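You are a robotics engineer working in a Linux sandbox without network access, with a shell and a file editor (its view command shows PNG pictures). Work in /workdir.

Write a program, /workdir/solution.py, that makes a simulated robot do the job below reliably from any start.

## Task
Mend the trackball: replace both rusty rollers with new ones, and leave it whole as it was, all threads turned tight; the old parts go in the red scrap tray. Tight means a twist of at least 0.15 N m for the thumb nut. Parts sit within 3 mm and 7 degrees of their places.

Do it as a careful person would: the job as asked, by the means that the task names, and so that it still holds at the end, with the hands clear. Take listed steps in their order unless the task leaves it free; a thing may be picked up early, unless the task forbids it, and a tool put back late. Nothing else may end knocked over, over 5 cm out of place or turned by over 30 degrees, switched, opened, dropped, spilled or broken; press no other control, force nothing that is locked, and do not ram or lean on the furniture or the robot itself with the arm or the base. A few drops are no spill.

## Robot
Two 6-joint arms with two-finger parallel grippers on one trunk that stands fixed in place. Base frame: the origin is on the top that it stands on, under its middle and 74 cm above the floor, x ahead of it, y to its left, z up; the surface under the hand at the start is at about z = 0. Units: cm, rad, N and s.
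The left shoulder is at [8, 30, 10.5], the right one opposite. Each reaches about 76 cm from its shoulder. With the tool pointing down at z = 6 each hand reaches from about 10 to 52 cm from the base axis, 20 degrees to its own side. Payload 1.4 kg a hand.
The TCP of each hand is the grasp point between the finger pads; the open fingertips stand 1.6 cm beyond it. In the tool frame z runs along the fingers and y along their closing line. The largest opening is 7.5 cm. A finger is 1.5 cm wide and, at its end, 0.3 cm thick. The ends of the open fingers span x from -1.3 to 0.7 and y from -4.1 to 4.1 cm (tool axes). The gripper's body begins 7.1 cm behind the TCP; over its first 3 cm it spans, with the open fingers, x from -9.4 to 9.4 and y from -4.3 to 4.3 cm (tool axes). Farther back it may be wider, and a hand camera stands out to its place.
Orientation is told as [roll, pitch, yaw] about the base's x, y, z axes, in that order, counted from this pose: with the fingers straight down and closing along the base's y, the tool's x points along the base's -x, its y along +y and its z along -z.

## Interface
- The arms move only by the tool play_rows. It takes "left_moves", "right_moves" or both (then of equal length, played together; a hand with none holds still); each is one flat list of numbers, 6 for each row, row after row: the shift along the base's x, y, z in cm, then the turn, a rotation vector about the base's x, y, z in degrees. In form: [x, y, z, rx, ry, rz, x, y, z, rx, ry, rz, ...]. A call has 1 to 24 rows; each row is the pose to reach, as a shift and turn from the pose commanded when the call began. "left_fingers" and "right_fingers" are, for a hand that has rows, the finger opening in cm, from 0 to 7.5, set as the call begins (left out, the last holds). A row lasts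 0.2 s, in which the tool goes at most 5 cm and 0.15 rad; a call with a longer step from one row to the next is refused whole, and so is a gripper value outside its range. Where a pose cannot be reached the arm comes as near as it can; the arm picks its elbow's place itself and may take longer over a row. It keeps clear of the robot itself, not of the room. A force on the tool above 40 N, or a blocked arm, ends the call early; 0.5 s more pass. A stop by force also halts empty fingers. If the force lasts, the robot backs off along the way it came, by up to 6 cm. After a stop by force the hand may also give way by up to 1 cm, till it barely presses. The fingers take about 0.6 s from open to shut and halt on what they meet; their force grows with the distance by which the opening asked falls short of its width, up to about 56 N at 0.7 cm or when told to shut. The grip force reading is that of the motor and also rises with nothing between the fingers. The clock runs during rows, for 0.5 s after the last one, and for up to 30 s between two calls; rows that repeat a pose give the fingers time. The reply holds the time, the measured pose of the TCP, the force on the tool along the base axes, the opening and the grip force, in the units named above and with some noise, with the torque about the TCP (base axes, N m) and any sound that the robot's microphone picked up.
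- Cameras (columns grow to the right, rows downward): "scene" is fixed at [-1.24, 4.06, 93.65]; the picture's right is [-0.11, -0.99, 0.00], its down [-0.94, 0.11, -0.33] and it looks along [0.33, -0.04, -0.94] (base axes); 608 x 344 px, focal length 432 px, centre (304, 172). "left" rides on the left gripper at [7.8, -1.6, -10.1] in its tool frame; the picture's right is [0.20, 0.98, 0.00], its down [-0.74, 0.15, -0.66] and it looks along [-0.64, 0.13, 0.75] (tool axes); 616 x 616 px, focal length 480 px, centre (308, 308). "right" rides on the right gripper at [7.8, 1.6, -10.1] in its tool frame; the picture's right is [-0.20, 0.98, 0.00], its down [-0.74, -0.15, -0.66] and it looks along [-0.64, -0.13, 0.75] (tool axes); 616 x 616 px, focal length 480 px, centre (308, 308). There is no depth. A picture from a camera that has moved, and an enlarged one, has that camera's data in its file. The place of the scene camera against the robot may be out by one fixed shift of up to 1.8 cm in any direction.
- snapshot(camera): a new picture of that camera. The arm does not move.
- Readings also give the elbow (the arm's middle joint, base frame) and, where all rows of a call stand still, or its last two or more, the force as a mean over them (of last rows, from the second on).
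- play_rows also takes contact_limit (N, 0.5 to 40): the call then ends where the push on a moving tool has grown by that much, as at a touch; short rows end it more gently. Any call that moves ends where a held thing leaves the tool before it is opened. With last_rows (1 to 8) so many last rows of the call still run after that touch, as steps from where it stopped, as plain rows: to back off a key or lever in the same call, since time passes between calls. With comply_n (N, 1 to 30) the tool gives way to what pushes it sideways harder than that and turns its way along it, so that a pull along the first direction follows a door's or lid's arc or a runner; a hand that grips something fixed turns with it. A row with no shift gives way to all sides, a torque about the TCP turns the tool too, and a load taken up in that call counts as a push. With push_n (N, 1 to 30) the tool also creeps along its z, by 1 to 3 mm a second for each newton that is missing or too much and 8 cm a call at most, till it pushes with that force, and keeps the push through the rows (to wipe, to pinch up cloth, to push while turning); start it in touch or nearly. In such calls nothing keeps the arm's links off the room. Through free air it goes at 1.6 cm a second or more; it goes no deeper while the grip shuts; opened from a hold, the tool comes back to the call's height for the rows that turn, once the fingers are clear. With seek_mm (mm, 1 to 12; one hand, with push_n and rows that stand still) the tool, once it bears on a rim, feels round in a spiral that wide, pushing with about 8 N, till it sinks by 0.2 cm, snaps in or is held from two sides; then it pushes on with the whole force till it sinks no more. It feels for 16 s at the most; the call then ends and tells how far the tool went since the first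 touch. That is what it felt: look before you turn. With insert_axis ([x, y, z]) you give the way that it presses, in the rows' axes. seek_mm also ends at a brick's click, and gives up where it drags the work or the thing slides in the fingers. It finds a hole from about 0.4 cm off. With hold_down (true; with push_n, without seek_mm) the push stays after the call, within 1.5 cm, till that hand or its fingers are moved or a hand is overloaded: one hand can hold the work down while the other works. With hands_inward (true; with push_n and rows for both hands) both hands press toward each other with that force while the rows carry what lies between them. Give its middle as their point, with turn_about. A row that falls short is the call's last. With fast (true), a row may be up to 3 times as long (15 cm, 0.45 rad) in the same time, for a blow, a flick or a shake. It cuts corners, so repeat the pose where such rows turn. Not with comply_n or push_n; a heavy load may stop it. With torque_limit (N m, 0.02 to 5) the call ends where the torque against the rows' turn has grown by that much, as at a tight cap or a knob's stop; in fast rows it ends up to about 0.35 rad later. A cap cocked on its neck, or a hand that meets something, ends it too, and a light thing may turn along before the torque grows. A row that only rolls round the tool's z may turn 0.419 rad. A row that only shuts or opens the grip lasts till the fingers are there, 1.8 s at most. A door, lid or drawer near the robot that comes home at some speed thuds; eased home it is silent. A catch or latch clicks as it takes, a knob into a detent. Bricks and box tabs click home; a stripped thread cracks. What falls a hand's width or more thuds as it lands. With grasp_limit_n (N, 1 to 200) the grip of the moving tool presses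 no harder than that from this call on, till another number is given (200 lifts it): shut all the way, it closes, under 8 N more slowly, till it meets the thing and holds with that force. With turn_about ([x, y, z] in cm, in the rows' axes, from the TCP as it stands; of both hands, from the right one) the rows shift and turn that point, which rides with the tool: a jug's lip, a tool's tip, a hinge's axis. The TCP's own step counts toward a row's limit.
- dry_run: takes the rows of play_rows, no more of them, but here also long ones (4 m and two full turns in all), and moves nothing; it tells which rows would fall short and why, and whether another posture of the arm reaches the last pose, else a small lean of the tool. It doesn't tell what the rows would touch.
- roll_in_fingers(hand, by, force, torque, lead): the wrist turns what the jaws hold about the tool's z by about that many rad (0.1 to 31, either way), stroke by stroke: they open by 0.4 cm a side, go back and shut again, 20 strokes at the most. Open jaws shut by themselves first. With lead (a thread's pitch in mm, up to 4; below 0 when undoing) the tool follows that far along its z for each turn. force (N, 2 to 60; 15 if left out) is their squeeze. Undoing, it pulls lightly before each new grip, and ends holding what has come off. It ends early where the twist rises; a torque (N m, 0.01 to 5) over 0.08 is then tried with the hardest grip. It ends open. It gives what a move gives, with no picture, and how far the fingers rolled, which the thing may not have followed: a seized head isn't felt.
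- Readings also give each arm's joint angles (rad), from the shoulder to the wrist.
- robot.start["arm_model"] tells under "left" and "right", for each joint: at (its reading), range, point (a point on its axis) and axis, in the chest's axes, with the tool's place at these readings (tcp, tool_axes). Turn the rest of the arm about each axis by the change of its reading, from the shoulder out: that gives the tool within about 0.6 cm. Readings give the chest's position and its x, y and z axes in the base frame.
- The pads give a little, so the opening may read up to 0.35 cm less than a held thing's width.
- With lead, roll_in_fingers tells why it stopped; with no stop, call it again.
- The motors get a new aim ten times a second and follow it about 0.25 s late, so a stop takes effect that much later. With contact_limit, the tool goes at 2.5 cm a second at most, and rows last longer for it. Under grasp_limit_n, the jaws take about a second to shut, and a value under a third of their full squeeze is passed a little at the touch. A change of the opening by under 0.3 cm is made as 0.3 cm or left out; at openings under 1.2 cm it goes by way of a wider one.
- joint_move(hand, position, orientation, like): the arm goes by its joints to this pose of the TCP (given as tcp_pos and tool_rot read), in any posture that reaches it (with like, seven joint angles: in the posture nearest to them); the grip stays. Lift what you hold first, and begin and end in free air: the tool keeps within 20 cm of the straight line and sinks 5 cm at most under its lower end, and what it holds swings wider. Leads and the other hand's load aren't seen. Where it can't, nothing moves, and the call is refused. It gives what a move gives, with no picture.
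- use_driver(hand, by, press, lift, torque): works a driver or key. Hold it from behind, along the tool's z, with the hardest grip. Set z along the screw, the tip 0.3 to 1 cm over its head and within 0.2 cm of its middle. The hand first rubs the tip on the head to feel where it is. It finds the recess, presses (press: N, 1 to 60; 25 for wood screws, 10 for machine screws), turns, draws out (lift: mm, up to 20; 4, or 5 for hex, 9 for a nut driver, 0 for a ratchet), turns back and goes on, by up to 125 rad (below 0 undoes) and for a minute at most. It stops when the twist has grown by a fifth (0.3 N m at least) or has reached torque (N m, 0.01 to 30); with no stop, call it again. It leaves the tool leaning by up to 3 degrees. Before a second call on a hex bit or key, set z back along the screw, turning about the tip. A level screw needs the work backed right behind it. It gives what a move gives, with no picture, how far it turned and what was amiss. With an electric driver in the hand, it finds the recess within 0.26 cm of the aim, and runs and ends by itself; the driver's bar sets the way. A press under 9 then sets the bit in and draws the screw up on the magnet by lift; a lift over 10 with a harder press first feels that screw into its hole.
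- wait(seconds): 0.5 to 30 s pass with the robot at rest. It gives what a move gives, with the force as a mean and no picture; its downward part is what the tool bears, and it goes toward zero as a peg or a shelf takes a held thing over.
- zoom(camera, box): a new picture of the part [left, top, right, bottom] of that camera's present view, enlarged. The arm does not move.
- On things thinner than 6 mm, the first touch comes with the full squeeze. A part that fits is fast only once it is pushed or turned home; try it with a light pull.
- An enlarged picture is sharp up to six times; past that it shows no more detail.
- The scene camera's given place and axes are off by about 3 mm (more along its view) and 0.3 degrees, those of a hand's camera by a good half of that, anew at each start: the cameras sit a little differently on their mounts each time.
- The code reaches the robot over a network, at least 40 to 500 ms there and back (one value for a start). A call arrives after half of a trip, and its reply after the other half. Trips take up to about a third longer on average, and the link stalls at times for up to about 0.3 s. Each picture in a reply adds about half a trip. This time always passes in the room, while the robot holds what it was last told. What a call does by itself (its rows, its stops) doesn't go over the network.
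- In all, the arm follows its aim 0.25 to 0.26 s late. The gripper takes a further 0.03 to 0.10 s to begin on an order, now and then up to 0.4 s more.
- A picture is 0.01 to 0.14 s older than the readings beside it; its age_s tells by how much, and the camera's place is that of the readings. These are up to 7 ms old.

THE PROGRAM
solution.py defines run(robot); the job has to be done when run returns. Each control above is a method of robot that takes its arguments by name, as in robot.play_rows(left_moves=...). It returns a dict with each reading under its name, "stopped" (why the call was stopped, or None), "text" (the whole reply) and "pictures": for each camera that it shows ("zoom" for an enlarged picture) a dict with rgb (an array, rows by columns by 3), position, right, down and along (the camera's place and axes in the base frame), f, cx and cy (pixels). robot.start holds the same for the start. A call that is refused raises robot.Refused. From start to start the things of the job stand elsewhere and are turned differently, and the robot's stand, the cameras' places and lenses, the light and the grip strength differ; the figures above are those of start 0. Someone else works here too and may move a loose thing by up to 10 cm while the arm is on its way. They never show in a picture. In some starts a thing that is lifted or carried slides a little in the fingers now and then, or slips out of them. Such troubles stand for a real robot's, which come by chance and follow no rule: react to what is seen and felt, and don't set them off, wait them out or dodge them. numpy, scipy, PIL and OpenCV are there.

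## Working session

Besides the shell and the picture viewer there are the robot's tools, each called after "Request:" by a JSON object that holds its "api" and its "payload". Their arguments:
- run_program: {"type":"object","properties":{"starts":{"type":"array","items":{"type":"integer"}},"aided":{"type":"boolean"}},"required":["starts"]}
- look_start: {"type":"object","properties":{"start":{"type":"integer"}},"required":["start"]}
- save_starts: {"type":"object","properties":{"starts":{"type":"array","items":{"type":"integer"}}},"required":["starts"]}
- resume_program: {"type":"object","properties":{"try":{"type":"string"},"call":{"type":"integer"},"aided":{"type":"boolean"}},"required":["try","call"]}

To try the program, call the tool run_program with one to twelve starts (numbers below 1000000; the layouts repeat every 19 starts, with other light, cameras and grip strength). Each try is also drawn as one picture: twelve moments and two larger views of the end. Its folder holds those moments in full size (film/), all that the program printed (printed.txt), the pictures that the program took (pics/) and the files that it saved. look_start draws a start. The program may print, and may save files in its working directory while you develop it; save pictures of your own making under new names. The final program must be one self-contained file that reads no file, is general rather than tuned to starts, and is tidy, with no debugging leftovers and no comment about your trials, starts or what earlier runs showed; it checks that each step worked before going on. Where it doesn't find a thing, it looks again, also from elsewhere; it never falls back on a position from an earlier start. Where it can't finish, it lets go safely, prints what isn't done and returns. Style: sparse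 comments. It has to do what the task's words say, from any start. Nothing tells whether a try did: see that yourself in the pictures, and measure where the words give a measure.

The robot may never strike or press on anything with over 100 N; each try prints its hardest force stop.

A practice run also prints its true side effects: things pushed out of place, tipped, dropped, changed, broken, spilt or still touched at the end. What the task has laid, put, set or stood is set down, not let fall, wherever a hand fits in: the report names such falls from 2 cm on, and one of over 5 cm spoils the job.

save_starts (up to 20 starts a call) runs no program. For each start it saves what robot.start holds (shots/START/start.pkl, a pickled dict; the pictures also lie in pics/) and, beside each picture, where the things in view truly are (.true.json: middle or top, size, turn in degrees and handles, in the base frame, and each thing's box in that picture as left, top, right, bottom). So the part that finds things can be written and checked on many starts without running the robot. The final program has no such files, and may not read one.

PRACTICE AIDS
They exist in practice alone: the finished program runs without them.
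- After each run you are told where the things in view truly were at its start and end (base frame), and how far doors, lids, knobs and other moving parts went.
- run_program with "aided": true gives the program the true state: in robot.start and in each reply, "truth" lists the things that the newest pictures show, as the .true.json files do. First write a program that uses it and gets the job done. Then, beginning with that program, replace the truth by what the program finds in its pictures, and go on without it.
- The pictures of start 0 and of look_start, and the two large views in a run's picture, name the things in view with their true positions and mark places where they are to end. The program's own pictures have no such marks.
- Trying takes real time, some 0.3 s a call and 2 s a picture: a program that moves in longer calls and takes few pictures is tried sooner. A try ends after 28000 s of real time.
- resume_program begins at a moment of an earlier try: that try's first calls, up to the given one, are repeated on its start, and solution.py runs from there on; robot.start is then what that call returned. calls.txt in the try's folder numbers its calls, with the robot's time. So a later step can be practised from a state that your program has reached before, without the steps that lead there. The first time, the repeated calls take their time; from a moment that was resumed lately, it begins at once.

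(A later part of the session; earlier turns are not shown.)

```bash
cd /workdir && cat src/e_bench.py
```

```text
# ---------------------------------------------------------------- keeping track of the bench

def grid(xs, ys):
    return np.stack(np.meshgrid(xs, ys), -1).reshape(-1, 2).astype(float)


CELLS = grid(np.arange(-14, 14.1), np.arange(-36, 36.1))
CELLS = np.c_[CELLS, np.full(len(CELLS), BOARD_Z)]


class Thing:
    """A part and its pose. Seated things serve as landmarks; a lost one has to be found before it is used."""

    def __init__(self, part, pose=None):
        self.part, self.pose = part, pose
        self.seated, self.lost = pose is not None, pose is None

    def seen_at(self, pose):
        self.pose, self.lost, self.seated = pose, False, False
        for seat in self.part.seats:
            if self.part is NUT:
                seat = raised(seat, np.clip(pose[2, 3] - LID_Z, 0, THREAD))
            shift, angle = self.part.off(pose, seat)
            if shift < 0.25 and angle < 0.08:
                self.pose, self.seated = seat, True

    def at(self, seat):
        return self.seated and norm(self.pose[:2, 3] - seat[:2, 3]) < 0.3


class Bench:
    """What is known of the things, the looks that keep it true, and safe ways for the arms between them."""

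    def __init__(self, robot):
        self.robot, self.arms = robot, [Arm(robot, hand) for hand in HANDS]
        self.arm = self.load = self.held = None
        self.scene, self.clutter = HERE, np.full(len(CELLS), 0.3)
        self.cover, self.ball, self.tray = Thing(COVER, HERE), Thing(BALL, BALL_SEAT), Thing(TRAY)
        self.nuts, self.rusty = [Thing(NUT, M) for M in STUDS], [Thing(RUSTY, M) for M in SEATS]
        self.new = [Thing(NEW), Thing(NEW)]
        self.things = [self.cover, self.ball, self.tray] + self.nuts + self.rusty + self.new

    def case(self, but=None):
        """The base and what is seated in it."""
        things = [t for t in self.things if t.seated and t is not but and not t.at(BALL_REST)
                  and not (self.cover.seated and t.part in (NEW, RUSTY))]
        return [(BASE, HERE)] + ([] if self.cover.seated else INSIDE) + [(t.part.shape, t.pose) for t in things]

    def loose(self, but=None):
        things = [t for t in self.things if t is not but and not t.lost and (not t.seated or t.at(BALL_REST))]
        return [(t.part.shape, t.pose) for t in things] + ([] if self.cover.seated else [IDLER])

    def shapes(self, but=None):
        return AROUND + self.case(but) + self.loose(but)

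    def height(self, P):
        """The height of what a loose thing would lie on."""
        z = np.where(np.abs(P[:, :2]).max(1) < HALF, FLOOR_Z, ground(P))
        for thing, half, top in ((self.tray, (7.3, 4.85), TRAY_FLOOR), (self.cover, (HALF, HALF), LID_Z)):
            if not thing.lost and thing is not self.load:
                z[np.all(np.abs(apply(inv(thing.pose), P)[:, :2]) < half, 1)] = thing.pose[2, 3] + top
        return z

    def room(self, arm, but, P):
        """How far points are from all that an arm must not touch."""
        others = [(HAND, a.true(a.parked)[0]) for a in self.arms if a is not arm]
        group = Group(self.shapes(but) + others + [LEAFLET, (TRUNK, arm.base)])
        return np.minimum(group.distance(P.reshape(-1, 3)).reshape(P.shape[:-1]), P[..., 2])

    def travel(self, goal, opening=None):
        """Takes the working arm to joint angles, no higher than it must."""
        arm, best = self.arm, None
        points = hand_points(arm.width, opening or arm.width)
        if self.load:
            points = np.vstack([points, apply(self.held, self.load.part.shape.skin)])
        for height in np.arange(min(arm.tool[2, 3], arm.true(goal)[0][2, 3]), 19, 1.5):
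            level = [arm.lifted(q, height) for q in [arm.q] + blend(arm.q, goal)]
            path = blend(arm.q, level[0], 0.04) + level + level[-1:] + blend(level[-1], goal, 0.04)
            room = self.room(arm, self.load, np.array([apply(arm.true(q)[0], points) for q in level])).min(1)
            cost = np.sum(np.maximum(1.6 - room, 0) ** 2) + 0.1 * height
            if best is None or cost < best[0]:
                best = cost, path
            if room.min() > 1.6:
                break
        if not arm.follow(best[1], opening=opening):
            raise Mishap("the arm was stopped on its way")

    def rest(self):
        if self.arm and np.abs(self.arm.q - self.arm.parked).max() > 0.1:
            self.travel(self.arm.parked)

    def use(self, arm):
        if arm is not self.arm:
            self.rest()
            self.arm = arm
        if not arm.calibrated:
            for twist in (0, 0.8, -0.8):
                self.peer((0, 0), twist, 14 if twist else 16, needed=True)
            arm.calibrated = True

    def peer(self, point, twist=0.0, height=13, needed=False):
        """A hand picture of a place from high up, or None if the hand can't get there."""
        arm = self.arm
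        yaw = arm.outward(point) + twist
        for back in (3, 6, 9):
            spot = np.r_[point[:2] - back * flat(0, 0, 0, arm.outward(point))[:2, 0], height]
            goal = arm.upright(spot, yaw, 4)
            if goal is not None and self.room(arm, self.load, apply(goal, hand_points(arm.width))).min() > 2.5:
                self.travel(arm.solve(goal))
                return self.look(needed=needed)

    def look(self, but=None, needed=False):
        """A hand picture, whose landmarks correct the arm; its screens are all things but one."""
        arm = self.arm
        view, case = arm.look(), self.case(but)
        if self.load:
            self.load.pose = arm.tool @ self.held
        others = self.loose() + ([(but.part.shape, but.pose)] if but and but.seated else [])
        view.screens = Group(others + AROUND)
        if not arm.sight(view, Group(case), False) and needed:
            arm.allow(1.5, 0.05)
            if not arm.sight(view, Group(case), False, 0.45):
                self.follow_board()
                raise Mishap("the trackball was not where it had been")
        view.screens = Group(others + case)
        arm.sight(view, Group(AROUND), True)
        if self.load:
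            self.load.pose = arm.tool @ self.held
        self.note_clutter(view)
        view.screens = Group(self.shapes(but))
        return view

    def note_clutter(self, view):
        view.screens = Group(self.shapes())
        seen = view.sees(CELLS + 0.05 * Z) & (norm(CELLS - view.pose[:3, 3], axis=1) < view.f / 12)
        self.clutter[seen] += 0.6 * (1 - view.share("bare", CELLS[seen, None]) - self.clutter[seen])

    def scene_view(self, centre=None, half=13):
        """The scene camera's picture, enlarged round a place if one is given, less the robot's arms."""
        view = View(self.robot.snapshot(camera="scene")["pictures"]["scene"] if centre is None
                    else self.robot.start["pictures"]["scene"])
        view.pose = self.scene @ view.pose
        if centre is not None:
            uv = view.project(np.c_[centre + half * grid((-1, 1), (-1, 1)), [2] * 4])
            corners = np.r_[np.clip(uv.min(0), 0, view.size - 20), np.clip(uv.max(0), 20, view.size)]
            view = View(self.robot.zoom(camera="scene", box=[int(c) for c in corners])["pictures"]["zoom"])
            view.pose = self.scene @ view.pose
        for arm in self.arms:
            for solid in HAND.solids:
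                view.block(apply(arm.tool, solid.skin()), 1)
        view.screens = Group(self.shapes())
        return view

    def rebase(self, pose):
        """Takes a pose, as the scene camera sees it, for the trackball's own."""
        self.scene = inv(pose) @ self.scene
        for arm in self.arms:
            arm.base = inv(pose) @ arm.base

    def find_board(self):
        view = self.scene_view()
        view.screens = Group([])
        fits = detect(view, WHOLE, lambda P: np.zeros(len(P)), lambda P: norm(P[:, :2] - (33, 0), axis=1) < 24)
        if not fits:
            raise Mishap("the trackball is not to be seen")
        self.rebase(max(fits, key=lambda fit: fit.quality).pose)

    def follow_board(self):
        self.rest()
        view = self.scene_view()
        view.screens = Group([])
        fit = Fit([view], Group(AROUND + self.case()), HERE, np.array([4, 4, 0.2, 0.003, 0.003, 0.15])).search(8)
        if fit.quality > 0.4 and norm(gap(fit.pose, HERE) * (1, 1, 0, 0, 0, 20)) > 0.8:
            self.rebase(flat(*fit.pose[:2, 3], 0, heading(fit.pose[:3, 0])))
            for arm in self.arms:
                arm.allow(0.5, 0.02)
                arm.calibrated = False

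    def outlooks(self, near):
        """Pictures in which to search, the handiest first."""
        if near is not None and self.arm:
            for twist in (0, 1.3, -1.3):
                yield self.peer(near, twist)
        self.rest()
        tiles = [self.scene_view(centre) for centre in grid((-13, 6), (-26, -4, 18))]
        for view in tiles:
            view.screens = Group(self.loose())
        fit = Fit(tiles, Group(AROUND + self.case()), HERE, np.r_[0.2, 0.2, 0.3, [0.004] * 3]).refine((5, 3, 2))
        self.scene = inv(fit.pose) @ self.scene
        for view in tiles:
            view.pose = inv(fit.pose) @ view.pose
            self.note_clutter(view)
        yield from tiles
        for twist in (0, 1.4, -1.4):
            for point in np.array([(-14, -26), (-16, -10), (0, -14), (6, -28), (10, -4), (0, 0),
                                   (8, 10), (-4, 12), (-16, 6), (-12, 24), (4, 26)], float):
                if not self.load:
                    self.use(min(self.arms, key=lambda arm: norm(arm.shoulder[:2] - point)))
                yield self.peer(point, twist)

    def spot(self, view, thing):
        """The best fit of a thing anywhere in a view, other than where something else is."""
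        part = thing.part
        taken = [t.pose[:3, 3] for t in self.things if t.part is part and t is not thing and not t.lost]

        def allowed(P):
            return (np.abs(P[:, 0] + 8) < 25) & (np.abs(P[:, 1]) < 44)

        view.screens = Group(self.shapes(thing))
        fits = [fit for fit in detect(view, part, self.height, allowed)
                if fit.quality > 0.52 and fit.share > 0.4
                and (part is COVER or np.mean(view.screens.distance(apply(fit.pose, part.shape.skin)) < -0.25) < 0.1)
                and all(norm(fit.pose[:3, 3] - p) > 2 for p in taken)]
        return max(fits, key=lambda fit: fit.quality * min(fit.share, 0.7) ** 0.3, default=None)

    def hunt(self, *things):
        """Searches for those of the things that are lost."""
        lost = [t for t in things if t.lost]
        if not lost:
            return
        for view in self.outlooks(None if lost[0].pose is None else lost[0].pose[:2, 3]):
            for thing in list(lost) if view else ():
                fit = self.spot(view, thing)
                if fit:
                    thing.seen_at(fit.pose)
                    lost.remove(thing)
            if not lost:
                return
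        raise Mishap(f"a {lost[0].part.name} is not to be found")

    def locate(self, thing, needed=False):
        """Measures a thing's pose from where the hand is."""
        part, guess = thing.part, thing.pose
        view = self.look(thing, needed)
        fit = match(view, part, guess, part.slack(guess, (0.35, 0.35, 0.25), np.array([0.2, 0.2, 0.3]) / (1 + 5 * part.grain)))
        if not fit or fit.quality < 0.5:
            fit = self.spot(view, thing) or fit
        if not fit:
            thing.lost, thing.seated = True, False
            raise Mishap(f"a {part.name} is not where it was")
        thing.seen_at(fit.pose)
        if not thing.seated:
            thing.lost = True
            level = part.lying(*fit.pose[:2, 3], heading(fit.pose[:3, 0]), self.height(fit.pose[None, :3, 3])[0])
            thing.lost = False
            shift, angle = part.off(fit.pose, level)
            if shift < 0.3 and angle < 0.07:
                thing.pose = Fit([view], part.shape, level, part.slack(level, (0.2, 0.2, 0.08), (0.012, 0.012, 0.1))).refine((3, 2, 2)).pose
        return fit

    def check_load(self, needed=False):
        """Measures how the load sits in the hand."""
        arm, thing = self.arm, self.load
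        part, view = thing.part, self.look(needed=needed)
        view.screens = Group([])
        slack = part.slack(thing.pose, (0.1, 0.04, 0.1), (0.015, 0.03, 0.015), arm.tool[:3, :3])
        still = match(view, part, thing.pose, slack, 0.3, wide=False)
        slid = match(view, part, thing.pose, 4 * slack, 0.3)
        fit = slid if slid and (not still or slid.quality > still.quality + 0.04) else still
        if not fit or arm.width < 0.6 * part.width:
            raise Mishap(f"a {part.name} is not properly in the hand")
        thing.pose, self.held = fit.pose, inv(arm.tool) @ fit.pose
        return fit
```

```bash
cd /workdir && cat src/f_job.py
```

```text
# ---------------------------------------------------------------- the job

class Job(Bench):
    """The steps of the repair. Each starts from what is known, so it can be begun again after a mishap."""

    def stance(self, arm, thing, held, places):
        """The best of the (cost, pose) places for a thing so held, as (cost, pose, spin), or None."""
        part = thing.part
        options = [(cost, pose, spin) for cost, pose in places for spin in part.spins]
        tools = np.array([pose @ spin for _, pose, spin in options]) @ inv(held)
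        twist = np.array([abs(wrap(facing(M) - arm.outward(M[:3, 3]))) for M in tools])
        lean = np.arccos(np.clip(-tools[:, 2, 2], -1, 1))
        costs = np.array([o[0] for o in options]) + 2 * lean + 0.1 * twist ** 2
        keep = np.flatnonzero((twist < 2.1) & (lean < 0.7) & (norm(tools[:, :2, 3] - arm.shoulder[:2], axis=1) < 58))
        keep = keep[np.argsort(costs[keep])[:300]]
        if not len(keep):
            return None
        points = hand_points(part.width, part.opening)
        room = self.room(arm, thing, np.array([apply(M, points) for M in tools[keep]]))
        wanted = np.interp(points[:, 2], (-7, 0, TIP), (1.6, 0.6, 0.25))
        costs[keep] += 3 * np.maximum(1 - room / wanted, 0).max(1) ** 2
        keep = keep[room.min(1) > -0.1]
        for k in keep[np.argsort(costs[keep])]:
            if all(arm.solve(raised(tools[k], h), 0.05) is not None for h in (min(part.rise, 4.5), 0)):
                return costs[k], options[k][1], options[k][2]

    def ways(self, holds):
        return [(cost, arm, held) for arm in self.arms for cost, held in holds]

    def plan(self, thing, places, ways=None):
        """How to take a thing so that it can be put at one of the places: (cost, arm, held, spin), or None."""
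        best = None
        for cost, arm, held in ways or self.ways(thing.part.holds):
            cost += 0.3 * (arm is not self.arm)
            take = (not best or cost < best[0]) and self.stance(arm, thing, held, [(cost, thing.pose)])
            give = take and (not best or take[0] < best[0]) and self.stance(arm, thing, held, places)
            if give and (not best or take[0] + give[0] < best[0]):
                best = take[0] + give[0], arm, held, take[2]
        return best

    def vacant(self, thing, places, margin, most=16):
        """The best of the (cost, pose) places at which a thing has room."""
        skin, poses = thing.part.shape.skin, np.array([pose for _, pose in places])
        group = Group([item for item in self.shapes(thing) if item[0] is not BOARD] + [LEAFLET])
        P = skin @ poses[:, :3, :3].transpose(0, 2, 1) + poses[:, None, :3, 3]
        room = group.distance(P.reshape(-1, 3)).reshape(len(poses), -1).min(1)
        costs = np.array([cost for cost, _ in places]) + 2 * np.maximum(1 - room / margin, 0) ** 2
        for k, pose in enumerate(poses):
            under = thing.part.shape.bounds.distance(apply(inv(pose), CELLS)) < 1.2
            costs[k] += 0.3 * np.sum(self.clutter[under] ** 3)
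        return [(costs[k], poses[k]) for k in np.argsort(costs) if room[k] > 0.3][:most]

    def spots(self, thing):
        """Free places on the board at which to leave a thing."""
        part = thing.part
        if part is COVER:
            places = [(0.04 * abs(x + 2) + 0.03 * abs(y), part.lying(x, y))
                      for x, y in grid(range(-8, 9), np.r_[-30:-14, 15:31]) if (x + y) % 2 == 0]
            return self.vacant(thing, places, 1.5)
        points = [p for p in grid(range(-12, 12, 2), range(-30, 31, 2)) if np.abs(p).max() > 10]
        if part is NUT:
            places = self.vacant(thing, [(0.03 * norm(p - thing.pose[:2, 3]), part.lying(*p)) for p in points], 3.5, 6)
            return [(cost + 4 * drop, raised(pose, drop)) for cost, pose in places for drop in (0, 0.25, 0.5)]
        right = self.arms[1]
        places = [(0.03 * norm(p - (-10, -6)), part.lying(*p, right.outward(p))) for p in points if p[1] < 8]
        return [(cost + 0.2 * abs(twist), pose @ inv(part.rest) @ flat(0, 0, 0, twist) @ part.rest)
                for cost, pose in self.vacant(thing, places, 4.5, 6) for twist in (0, -0.8, 0.8, -1.55, 1.55)]

    def tray_spots(self, thing):
        places = []
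        for x, y in grid(np.arange(-4.5, 4.6, 1.5), (-1.5, 0, 1.5)):
            p = apply(self.tray.pose, (x, y, TRAY_FLOOR + 0.1))
            overhang = ground(p + np.sign(p) * (1.5, 1.5, 0)) < p[2] - 1
            for yaw in np.arange(4) * np.pi / 2 + heading(self.tray.pose[:3, 0]):
                centred = RUSTY.lying(p[0], p[1], yaw, p[2]) @ frame(0.7 * X)
                places.append((3 * overhang + 0.3 * abs(abs(x) - 3) / 3, centred))
        self.clutter[self.tray.part.shape.bounds.distance(apply(inv(self.tray.pose), CELLS)) < 1] = 0
        return self.vacant(thing, places, 1.6, 30)

    def take(self, thing, places, ways=None):
        """Picks a thing up so that it can be put at one of the places."""
        part = thing.part
        for _ in range(3):
            self.hunt(thing)
            plan, before = self.plan(thing, places, ways), thing.pose
            if not plan:
                raise Mishap(f"no hand can get at a {part.name}")
            _, arm, held, spin = plan
            self.use(arm)
            grasp = spin @ inv(held)
            self.travel(arm.above(thing.pose @ grasp, 4.5), part.opening)
            self.locate(thing, thing.seated)
            if np.dot(part.off(thing.pose, before), (1, 4)) < 0.7:
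                break
        for height in (2.0, 0.5):
            before = thing.pose
            self.descend(thing.pose @ grasp, height, 0.08)
            self.locate(thing)
            if np.dot(part.off(thing.pose, before), (1, 3)) > 1.2:
                raise Mishap(f"a {part.name} has moved")
        self.descend(thing.pose @ grasp, 0, 0.05)
        if abs(arm.grip(0, part.force) - part.width) > 0.4 and abs(arm.grip(0, part.force) - part.width) > 0.4:
            raise Mishap(f"the fingers missed a {part.name}")
        self.lift(thing, thing.pose @ spin)

    def lift(self, thing, pose):
        arm = self.arm
        self.load, self.held, thing.seated = thing, inv(arm.tool) @ pose, False
        top = raised(arm.tool, thing.part.rise)
        arm.slide(raised(arm.tool, 1.0), 0.4)
        arm.slide(top, 1.0)
        self.check_load()

    def descend(self, goal, height, within):
        goal = raised(goal, height)
        if not self.arm.slide(goal, 0.7) or norm(self.arm.settle(goal, within)[:3]) > 0.6:
            raise Mishap("the hand was stopped on its way down")

    def line_up(self, pose, stops):
        """Brings the load over a pose, then down by stages."""
        self.travel(self.arm.above(pose @ inv(self.held), self.load.part.rise))
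        self.check_load()
        for height in stops:
            self.descend(pose @ inv(self.held), height, 0.04)
            self.check_load()

    def let_go(self, pose):
        arm, thing = self.arm, self.load
        thing.pose, self.load = pose, None
        arm.grip(max(thing.part.opening, arm.width + 1))
        arm.slide(raised(arm.tool, 2.5), 0.8)
        self.locate(thing)

    def put(self, places, stops=()):
        choice = self.stance(self.arm, self.load, self.held, places)
        if not choice:
            raise Mishap(f"a {self.load.part.name} can't be put down as it is held")
        _, place, spin = choice
        self.line_up(place @ spin, stops)
        self.arm.slide(raised(place @ spin @ inv(self.held), -0.05), 0.5)
        self.let_go(place)

    def set_aside(self, thing):
        if self.load is not thing:
            self.take(thing, self.spots(thing))
        self.put(self.spots(thing))

    def seat(self, thing, seat, ways=None):
        if not thing.at(seat):
            if self.load is not thing:
                self.take(thing, [(0, seat)], ways)
            self.put([(0, seat)], thing.part.stops)
        if not thing.at(seat):
            raise Mishap(f"a {thing.part.name} does not sit right")

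    def in_tray(self, thing):
        return not thing.lost and thing is not self.load and np.all(
            np.abs(apply(inv(self.tray.pose) @ thing.pose, -0.7 * X)) < (7, 4.6, 3))

    def scrap(self, roller):
        self.hunt(self.tray, roller)
        if not self.in_tray(roller):
            if self.load is not roller:
                self.take(roller, self.tray_spots(roller))
            self.peer(self.tray.pose[:2, 3], 0, 9)
            self.locate(self.tray)
            self.put(self.tray_spots(roller))
        if not self.in_tray(roller):
            raise Mishap("a rusty roller is not in the tray")

    def fit_roller(self):
        """Seats one new roller, held with its disc toward the camera; one that lies the wrong way is turned first."""
        ways = self.ways(NEW.holds[:len(NEW.holds) // 2])
        seats = [seat for seat in SEATS if not any(roller.at(seat) for roller in self.new)]
        rollers = [roller for roller in self.new if not roller.seated]
        if self.load:
            choices = [(self.stance(self.arm, self.load, self.held, [(0, seat)]), self.load, seat) for seat in seats]
        else:
            self.hunt(rollers[0] if all(roller.lost for roller in rollers) else self.cover)
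            rollers = [roller for roller in rollers if not roller.lost]
            choices = [(self.plan(roller, [(0, seat)], ways), roller, seat) for seat in seats for roller in rollers]
        choices = [(plan[0] + (seat is SEATS[1]), roller, seat) for plan, roller, seat in choices if plan]
        if choices:
            self.seat(*min(choices, key=lambda choice: choice[0])[1:], ways)
        else:
            self.set_aside(self.load or rollers[0])
            self.fit_roller()

    # ------------------------------------------------------------ the nuts

    @staticmethod
    def span(arm, held, stud):
        """The least and the greatest yaw through which an arm can turn a nut so held."""
        out, ends = arm.outward(stud[:3, 3]), []
        for side in (-1, 1):
            twist = 0.0
            while twist < 2 and arm.solve(flat(*stud[:2, 3], LID_Z + 1, out + side * twist) @ inv(held), 0.04) is not None:
                twist += 0.1
            ends.append(out + side * (twist - 0.1))
        return ends

    def strokes(self, stud):
        """The ways to hold a nut on a stud; those that turn it farthest cost least."""
        ways = [(cost, np.diff(self.span(arm, held, stud))[0], arm, held) for cost, arm, held in self.ways(NUT.holds)]
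        return [(4 + cost - span, arm, held) for cost, span, arm, held in ways if span > 1]

    def reach_nut(self, nut):
        """Sets the open fingers round a nut on its stud. Gives the hold and the ends of the stroke."""
        for _ in range(2):
            _, arm, held = min(self.strokes(nut.pose), key=lambda way: way[0] + 0.4 * (way[1] is not self.arm))
            self.use(arm)
        yaws = self.span(arm, held, nut.pose)
        grasp = flat(0, 0, 0, np.mean(yaws)) @ inv(held)
        self.travel(arm.above(nut.pose @ grasp, 2.5), NUT.opening)
        self.gauge(nut)
        self.descend(nut.pose @ grasp, 1.2, 0.15)
        self.descend(nut.pose @ grasp, 0, 0.2)
        return held, *yaws

    def gauge(self, nut):
        """Measures how far a nut stands above the cover."""
        view = self.look(nut, True)
        fit = match(view, NUT, nut.pose, np.array([0.03, 0.03, 0.2, 0.01, 0.01, 1e-3]), 0.45)
        if fit:
            nut.pose = raised(nut.pose, fit.pose[2, 3] - nut.pose[2, 3])
        else:
            self.locate(nut)
        if not nut.seated:
            raise Mishap("a nut is not on its stud")
        return nut.pose[2, 3] - LID_Z

    def wind_back(self, nut, held, yaw, measure):
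        """Opens the fingers and takes them back round a nut for the next stroke."""
        self.wind(nut, held, yaw, 0, 2, opening=NUT.opening, grasp_limit_n=200)
        for arm in self.arms:
            arm.allow(0.015, 0.004, play=True)
        if measure:
            self.gauge(nut)
        self.arm.settle(nut.pose @ flat(0, 0, 0, yaw) @ inv(held), 0.1, 3)
        return nut.pose[2, 3] - LID_Z

    def wind(self, nut, held, end, lead=0.0, pause=0, step=0.42, **options):
        """Turns the hand about a nut's axis to a yaw, rising by the lead. Gives the angle turned."""
        arm = self.arm
        out = arm.outward(nut.pose[:3, 3])
        start, path = out + wrap(facing(arm.tool) - out), [arm.q]
        for yaw in np.linspace(start, end, int(abs(end - start) / step) + 2)[1:]:
            pose = raised(nut.pose, (yaw - start) * lead) @ flat(0, 0, 0, yaw)
            path.append(arm.invert(pose @ inv(held), path[-1], arm.true))
        if any(q is None for q in path):
            raise Mishap("a nut can't be turned from here")
        arm.follow(path[:1] * pause + path[1:], learn=False, fast=step > 0.15, **options)
        turned = out + wrap(facing(arm.tool) - out) - start
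        nut.pose = raised(nut.pose, turned * lead)
        return turned

    def stud_from_hand(self, nut):
        view = self.arm.look()
        view.screens = Group(self.loose() + AROUND + [(NUT.shape, raised(nut.pose, h)) for h in (0, 0.5)])
        fit = Fit([view], Group(self.case(nut)), HERE, np.r_[[0.2] * 3, [0.015] * 3]).search()
        return apply(inv(self.arm.tool) @ fit.pose, nut.pose[:3, 3])

    def is_free(self, nut):
        """Pulls lightly on a gripped nut and sees whether the case stays behind."""
        arm = self.arm
        start, before = arm.tool, self.stud_from_hand(nut)
        for _ in range(3):
            if gap(arm.tool, start)[2] < 0.3:
                arm.send([arm.aim + arm.line(raised(arm.tool, 0.35))[-1] - arm.q])
        if self.stud_from_hand(nut)[2] - before[2] > 0.18:
            return True
        arm.slide(start, learn=False)
        return False

    def unscrew(self, nut):
        held, low, high = self.reach_nut(nut)
        for count in range(30):
            height = self.wind_back(nut, held, low, count % 3 == 1 or nut.pose[2, 3] > LID_Z + THREAD - 0.2)
            grasp = inv(self.arm.tool) @ nut.pose @ flat(0, 0, 0, low)
            self.wind(nut, held, high, LEAD, 2, opening=1.6 if height < 0.05 else 2.0)
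            if nut.pose[2, 3] > LID_Z + THREAD - 0.04 and self.is_free(nut):
                self.arm.grip(0, NUT.force)
                return self.lift(nut, self.arm.tool @ frame(grasp[:3, 3] * (1, 0, 1), held[:3, :3]))
        raise Mishap("a nut does not come off")

    def remove_nut(self, nut):
        self.hunt(nut)
        if nut.seated:
            self.unscrew(nut)
        if self.load is nut or np.abs(nut.pose[:2, 3]).max() < HALF + 2:
            self.set_aside(nut)

    def start_nut(self, nut, stud):
        """Sets a nut on its stud and gives it the first turn."""
        top = raised(stud, THREAD)
        if self.load is not nut:
            self.take(nut, [(0, top)], self.strokes(stud))
        arm = self.arm
        low, high = self.span(arm, self.held, stud)
        self.line_up(top @ flat(0, 0, 0, high), NUT.stops)
        held = self.held
        self.descend(top @ flat(0, 0, 0, high) @ inv(held), -0.1, 0.04)
        nut.pose, nut.seated, self.load = raised(top, -0.1), True, None
        self.wind(nut, held, low, LEAD, step=0.14)
        arm.grip(NUT.opening)
        nut.pose = top
        self.gauge(nut)

    def twist(self):
        return self.arm.reply[self.arm.hand + "_ft_torque"][2]

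    def run_down(self, nut):
        held, low, high = self.reach_nut(nut)
        for count in range(30):
            height = self.wind_back(nut, held, high, count % 3 == 1 or nut.pose[2, 3] < LID_Z + 0.2)
            if height < 0.04 + (high - low) * LEAD:
                return held, low, high
            self.wind(nut, held, low, LEAD, 2, opening=2.0)
        raise Mishap("a nut does not run down its thread")

    # ------------------------------------------------------------ the whole

    def recover(self):
        """Lets go of what is not properly held and draws the hand back."""
        arm, thing = self.arm, self.load
        if thing:
            try:
                self.check_load()
            except Mishap:
                if arm.width < 0.6 * thing.part.width:
                    thing.lost, self.load = True, None
        if not self.load and arm.width < 7:
            arm.grip(arm.width + 1.2)
        arm.follow(blend(arm.q, arm.lifted(arm.q, min(arm.tool[2, 3] + 3, 12)), 0.03))

    def attempt(self, step, *things):
        for tries_left in range(6, -1, -1):
            for arm in self.arms:
                arm.allow(0.08, 0.003)
            try:
                return step(*things)
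            except (Mishap, self.robot.Refused) as mishap:
                print(f"{step.__name__}: {mishap}")
                if self.arm:
                    self.recover()
                if not tries_left:
                    raise

    def prepare(self):
        for arm in self.arms:
            arm.find_mount(self.robot.start["pictures"][arm.hand])
            arm.follow(blend(arm.q, arm.parked))

    def steps(self):
        """The steps, each with what it gets done."""
        yield "finding the trackball", self.find_board
        yield "finding the tray and the new rollers", self.hunt, self.tray, *self.new
        for nut in self.nuts[::-1]:
            yield "taking the nuts off", self.remove_nut, nut
        yield "taking the cover off", self.set_aside, self.cover
        yield "taking the ball out", self.seat, self.ball, BALL_REST
        for roller in self.rusty:
            yield "scrapping the rusty rollers", self.scrap, roller
        for _ in SEATS:
            yield "fitting the new rollers", self.fit_roller
        yield "putting the ball back", self.seat, self.ball, BALL_SEAT
        yield "putting the cover back", self.seat, self.cover, HERE
```

```bash
cd /workdir && cat harness.py && cat show.py && cat lg.py && cat ed.py
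```

```text
import pickle, numpy as np, cv2, os, sys, time, io, functools
import job, dv
np.set_printoptions(precision=2,suppress=True,linewidth=170)
class Rec:
    """Wraps the robot: counts calls, keeps replies."""
    def __init__(s,robot,n=0):
        s.r=robot; s.start=robot.start; s.Refused=robot.Refused; s.n=n; s.log=[]; s.t=0
    def __getattr__(s,name):
        f=getattr(s.r,name)
        def call(**kw):
            s.n+=1
            r=f(**kw); s.t=r.get('time',s.t)
            s.log.append((s.n,name,kw,{k:v for k,v in r.items() if k!='pictures'}))
            ex=[l for l in r['text'].split('\n') if not l.startswith(('left_','right_','chest','time','stops so far')) and 'allow a turn' not in l]
            if name not in('snapshot','zoom') and (ex or r['stopped']): say('!!',name,r['stopped'],' | '.join(ex)[:300])
            return r
        return call
REC=[None]; LOG=[None]
def say(*a):
    if LOG[0] is None: LOG[0]=open('trace.txt','a',buffering=1)
    print('#%d'%(REC[0].n if REC[0] else 0),*a,file=LOG[0])
def named():
    out={}
    for k,v in vars(job).items():
        if isinstance(v,job.Part): out[k]=v; out[k+'.shape']=v.shape
        elif isinstance(v,job.Shape): out[k]=v
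    for k in ('CRADLES','INSIDE'):
        for i,x in enumerate(getattr(job,k)): out['%s%d'%(k,i)]=x[0]
    out['IDLER0']=job.IDLER[0]
    return out
class P(pickle.Pickler):
    def persistent_id(s,o):
        if isinstance(o,Rec): return 'robot'
        if isinstance(o,(job.Part,job.Shape)):
            for k,v in named().items():
                if v is o: return k
class U(pickle.Unpickler):
    def persistent_load(s,k): return REC[0] if k=='robot' else named()[k]
def dump(o,path): P(open(path,'wb')).dump(o)
def load(path): return U(open(path,'rb')).load()
def keep(tag,**things):
    def strip(v):
        if isinstance(v,job.View):
            return dict(view=1,png=cv2.imencode('.png',v.rgb)[1],f=v.f,middle=v.middle,pose=v.pose.copy(),free=cv2.imencode('.png',v.free)[1],screens=[(s,M) for s,M,_ in v.screens.items])
        if isinstance(v,(list,tuple)): return [strip(x) for x in v]
        return v
    dump({k:strip(v) for k,v in things.items()},'k%04d_%s.pkl'%(REC[0].n,tag))
def unstrip(v):
    if isinstance(v,dict) and 'png' in v:
        P=v['pose']; w=job.View(dict(rgb=cv2.imdecode(v['png'],-1),f=v['f'],cx=v['middle'][0]+.5,cy=v['middle'][1]+.5,position=P[:3,3],right=P[:3,0],down=P[:3,1],along=P[:3,2]))
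        w.free=cv2.imdecode(v['free'],-1); w.screens=job.Group(v['screens']); return w
    if isinstance(v,list): return [unstrip(x) for x in v]
    return v
def fetch(path): return {k:unstrip(v) for k,v in load(path).items()}
def checkpoint(name,state):
    dump((REC[0].n,state),'cp_%s.pkl'%name); say('CHECKPOINT',name,'t=%.0f'%REC[0].t)
def restore(path,robot):
    REC[0]=Rec(robot); n,state=load(path); REC[0].n=n; return state
D=np.r_[1,1,1,57.3,57.3,57.3]
def fmt(v): return '['+' '.join('%.2f'%x if i<3 else '%.1f'%x for i,x in enumerate(v))+']'
def where(M): return '(%.2f %.2f %.2f y%.0f)'%(*M[:3,3],np.degrees(job.heading(M[:3,0])))
def tool(M): return '(%.2f %.2f %.2f y%.0f l%.0f)'%(*M[:3,3],np.degrees(job.wrap(job.facing(M))),np.degrees(np.arccos(min(1,-M[2,2]))))
def ft(a): return 'F%s T%s w%.2f g%.0f'%(a.reply[a.hand+'_wrist_force'],a.reply[a.hand+'_ft_torque'],a.width,a.reply[a.hand+'_gripper_force'])
LAST={}
def hook(cls,name):
    def deco(g):
        f=getattr(cls,name)
        @functools.wraps(f)
        def w(*a,**k): return g(f,*a,**k)
        setattr(cls,name,w)
    return deco
def instrument():
    J,A=job.Job,job.Arm
    @hook(A,'sight')
    def _(f,a,view,shape,*r):
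        t=a.tool; o=f(a,view,shape,*r); LAST['sight']=(LAST.get('sight','')+' ar ' if r[0] else 'case ')+('%.2f/%d'%(o.quality,o.count)+fmt(job.gap(a.tool,t)*D) if o else '-'); LAST['view']=view; return o
    @hook(A,'settle')
    def _(f,a,goal,*r):
        n=REC[0].n; e0=job.gap(goal,a.tool); o=f(a,goal,*r); say('   settle z%.2f'%goal[2,3],fmt(e0[:3]),'->',fmt(o*D),'n%d'%(REC[0].n-n),ft(a)); return o
    @hook(A,'grip')
    def _(f,a,*r):
        o=f(a,*r); say('   grip',r,tool(a.tool),ft(a)); return o
    @hook(J,'travel')
    def _(f,j,*r):
        t=REC[0].t; f(j,*r); say('  travel',j.arm.hand,tool(j.arm.tool),'%.1fs'%(REC[0].t-t))
    @hook(J,'peer')
    def _(f,j,*r,**k):
        v=f(j,*r,**k); say('  peer',r,LAST.get('sight') if v else None)
        if v: keep('peer',view=v,items=j.case()+job.AROUND)
        return v
    @hook(J,'spot')
    def _(f,j,view,t):
        t0=time.process_time(); o=f(j,view,t); say('  spot',t.part.name,o and ('%.2f/%.2f'%(o.quality,o.share),where(o.pose)),'%.1fs'%(time.process_time()-t0))
        keep('spot',view=view,items=[(t.part.shape,o.pose)] if o else []); return o
    @hook(J,'locate')
    def _(f,j,t,*r):
        M=t.pose; o=None
        try: o=f(j,t,*r); return o
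        finally:
            say('  locate',t.part.name,o and '%.2f/%.2f'%(o.quality,o.share),o and fmt(job.gap(o.pose,M)*D),where(t.pose),'seated'*t.seated,LAST['sight'])
            keep('locate',view=LAST['view'],items=[(t.part.shape,o.pose if o else M)]+j.case(t)+job.AROUND)
    @hook(J,'check_load')
    def _(f,j,*r,**k):
        H=j.held; o=None; t=j.load
        try: o=f(j,*r,**k); return o
        finally:
            say('  load',t.part.name,o and '%.2f/%.2f'%(o.quality,o.share),fmt(job.gap(j.held,H)*D),where(t.pose),'w%.2f'%j.arm.width,LAST['sight'])
            keep('load',view=LAST['view'],items=[(t.part.shape,t.pose)]+j.case(t)+job.AROUND)
    @hook(J,'gauge')
    def _(f,j,t):
        z=t.pose[2,3]-job.LID_Z; o=None
        try: o=f(j,t); return o
        finally:
            say('  gauge %.3f ->'%z,o and '%.3f'%o,LAST['sight']); keep('gauge',view=LAST['view'],items=[(t.part.shape,t.pose)]+j.case(t)+job.AROUND)
    @hook(J,'wind')
    def _(f,j,nut,held,end,*r,**k):
        o=f(j,nut,held,end,*r,**k)
        if k.get('opening',0)<3: say('   wind %.2f'%o,fmt(job.gap(j.arm.tool@held,nut.pose@job.flat(0,0,0,end))*D),ft(j.arm))
        return o
    @hook(J,'stud_from_hand')
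    def _(f,j,nut):
        o=f(j,nut); say('   stud',o,tool(j.arm.tool),ft(j.arm)); return o
    @hook(J,'recover')
    def _(f,j):
        import traceback; say('RECOVER',traceback.format_exc().strip().split('\n')[-1]); f(j)
def drive(robot,resume=None,until=None,after=None):
    instrument(); t0=time.time()
    if resume: k0,j=restore('/workdir/runs/'+resume,robot)
    else: REC[0]=Rec(robot); j=job.Job(REC[0]); j.prepare(); k0=0
    try:
        for k,(name,step,*things) in enumerate(j.steps()):
            if k<k0: continue
            checkpoint('%02d'%k,(k,j))
            if k==until: break
            say('STEP',k,name); j.attempt(step,*things)
        else: checkpoint('%02d'%(k+1),(k+1,j))
        if after: after(j)
    except Exception:
        import traceback; print(traceback.format_exc()[-900:]); say(traceback.format_exc())
    print('end step',k,'calls',REC[0].n,'sim %.0f wall %.0f cpu %.0f'%(REC[0].t,time.time()-t0,time.process_time()))
    pickle.dump(REC[0].log,open('log.pkl','wb'))
from harness import *
import glob
# show.py run n1 n2 ... [w=..] [crop=l,t,r,b]
run=glob.glob('/workdir/runs/'+sys.argv[1]+'*')[0]; o=dict(a.split('=') for a in sys.argv[2:] if '=' in a); ims=[]
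for n in [a for a in sys.argv[2:] if '=' not in a]:
  for f in sorted(glob.glob(run+'/k%04d_*.pkl'%int(n)))[:1]:
    d=fetch(f); v=d['view']; items=[tuple(i) for i in d['items']]
    v.screens=job.Group([])
    if 'raw' in o: items=[]
    elif len(items)>1: items=[items[0],(job.Group(items[1:]),job.HERE)]
    im=dv.overlay(v,items,2,tuple(map(int,o['crop'].split(','))) if 'crop' in o else (0,0,616,480),rad=float(o.get('rad',1.2)))
    ims.append(dv.label(cv2.resize(im,None,fx=int(o.get('w',500))/im.shape[1],fy=int(o.get('w',500))/im.shape[1],interpolation=cv2.INTER_AREA),os.path.basename(f)[1:-4]))
dv.save('/workdir/v/a.png',dv.tile(ims,min(len(ims),int(o.get('c',3)))))
import sys,glob,pickle,numpy as np
np.set_printoptions(precision=2,suppress=True,linewidth=190)
L=pickle.load(open(glob.glob('/workdir/runs/'+sys.argv[1]+'*/log.pkl')[0],'rb'))
for n,name,kw,r in L:
    if int(sys.argv[2])<=n<=int(sys.argv[3]) and name=='play_rows':
        h='left' if 'left_moves' in kw else 'right'; m=np.reshape(kw[h+'_moves'],(-1,6))
        print(n,h[0],len(m),m[-1],'->',r[h+'_tcp_pos'],np.round(np.array(r[h+'_joint angles'])[[0,1,3,4,5,6]]*1000).astype(int),r[h+'_wrist_force'],r[h+'_ft_torque'][2],r[h+'_width'])
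def edit(p,*pairs):
    p='/workdir/'+p; s=open(p).read()
    for a,b in pairs:
        assert s.count(a)==1,(p,a,s.count(a))
        s=s.replace(a,b)
    open(p,'w').write(s)
def swap(p,a,b,new):
    p='/workdir/'+p; s=open(p).read(); i=s.index(a); j=s.index(b,i) if b else len(s); open(p,'w').write(s[:i]+new+s[j:])
```

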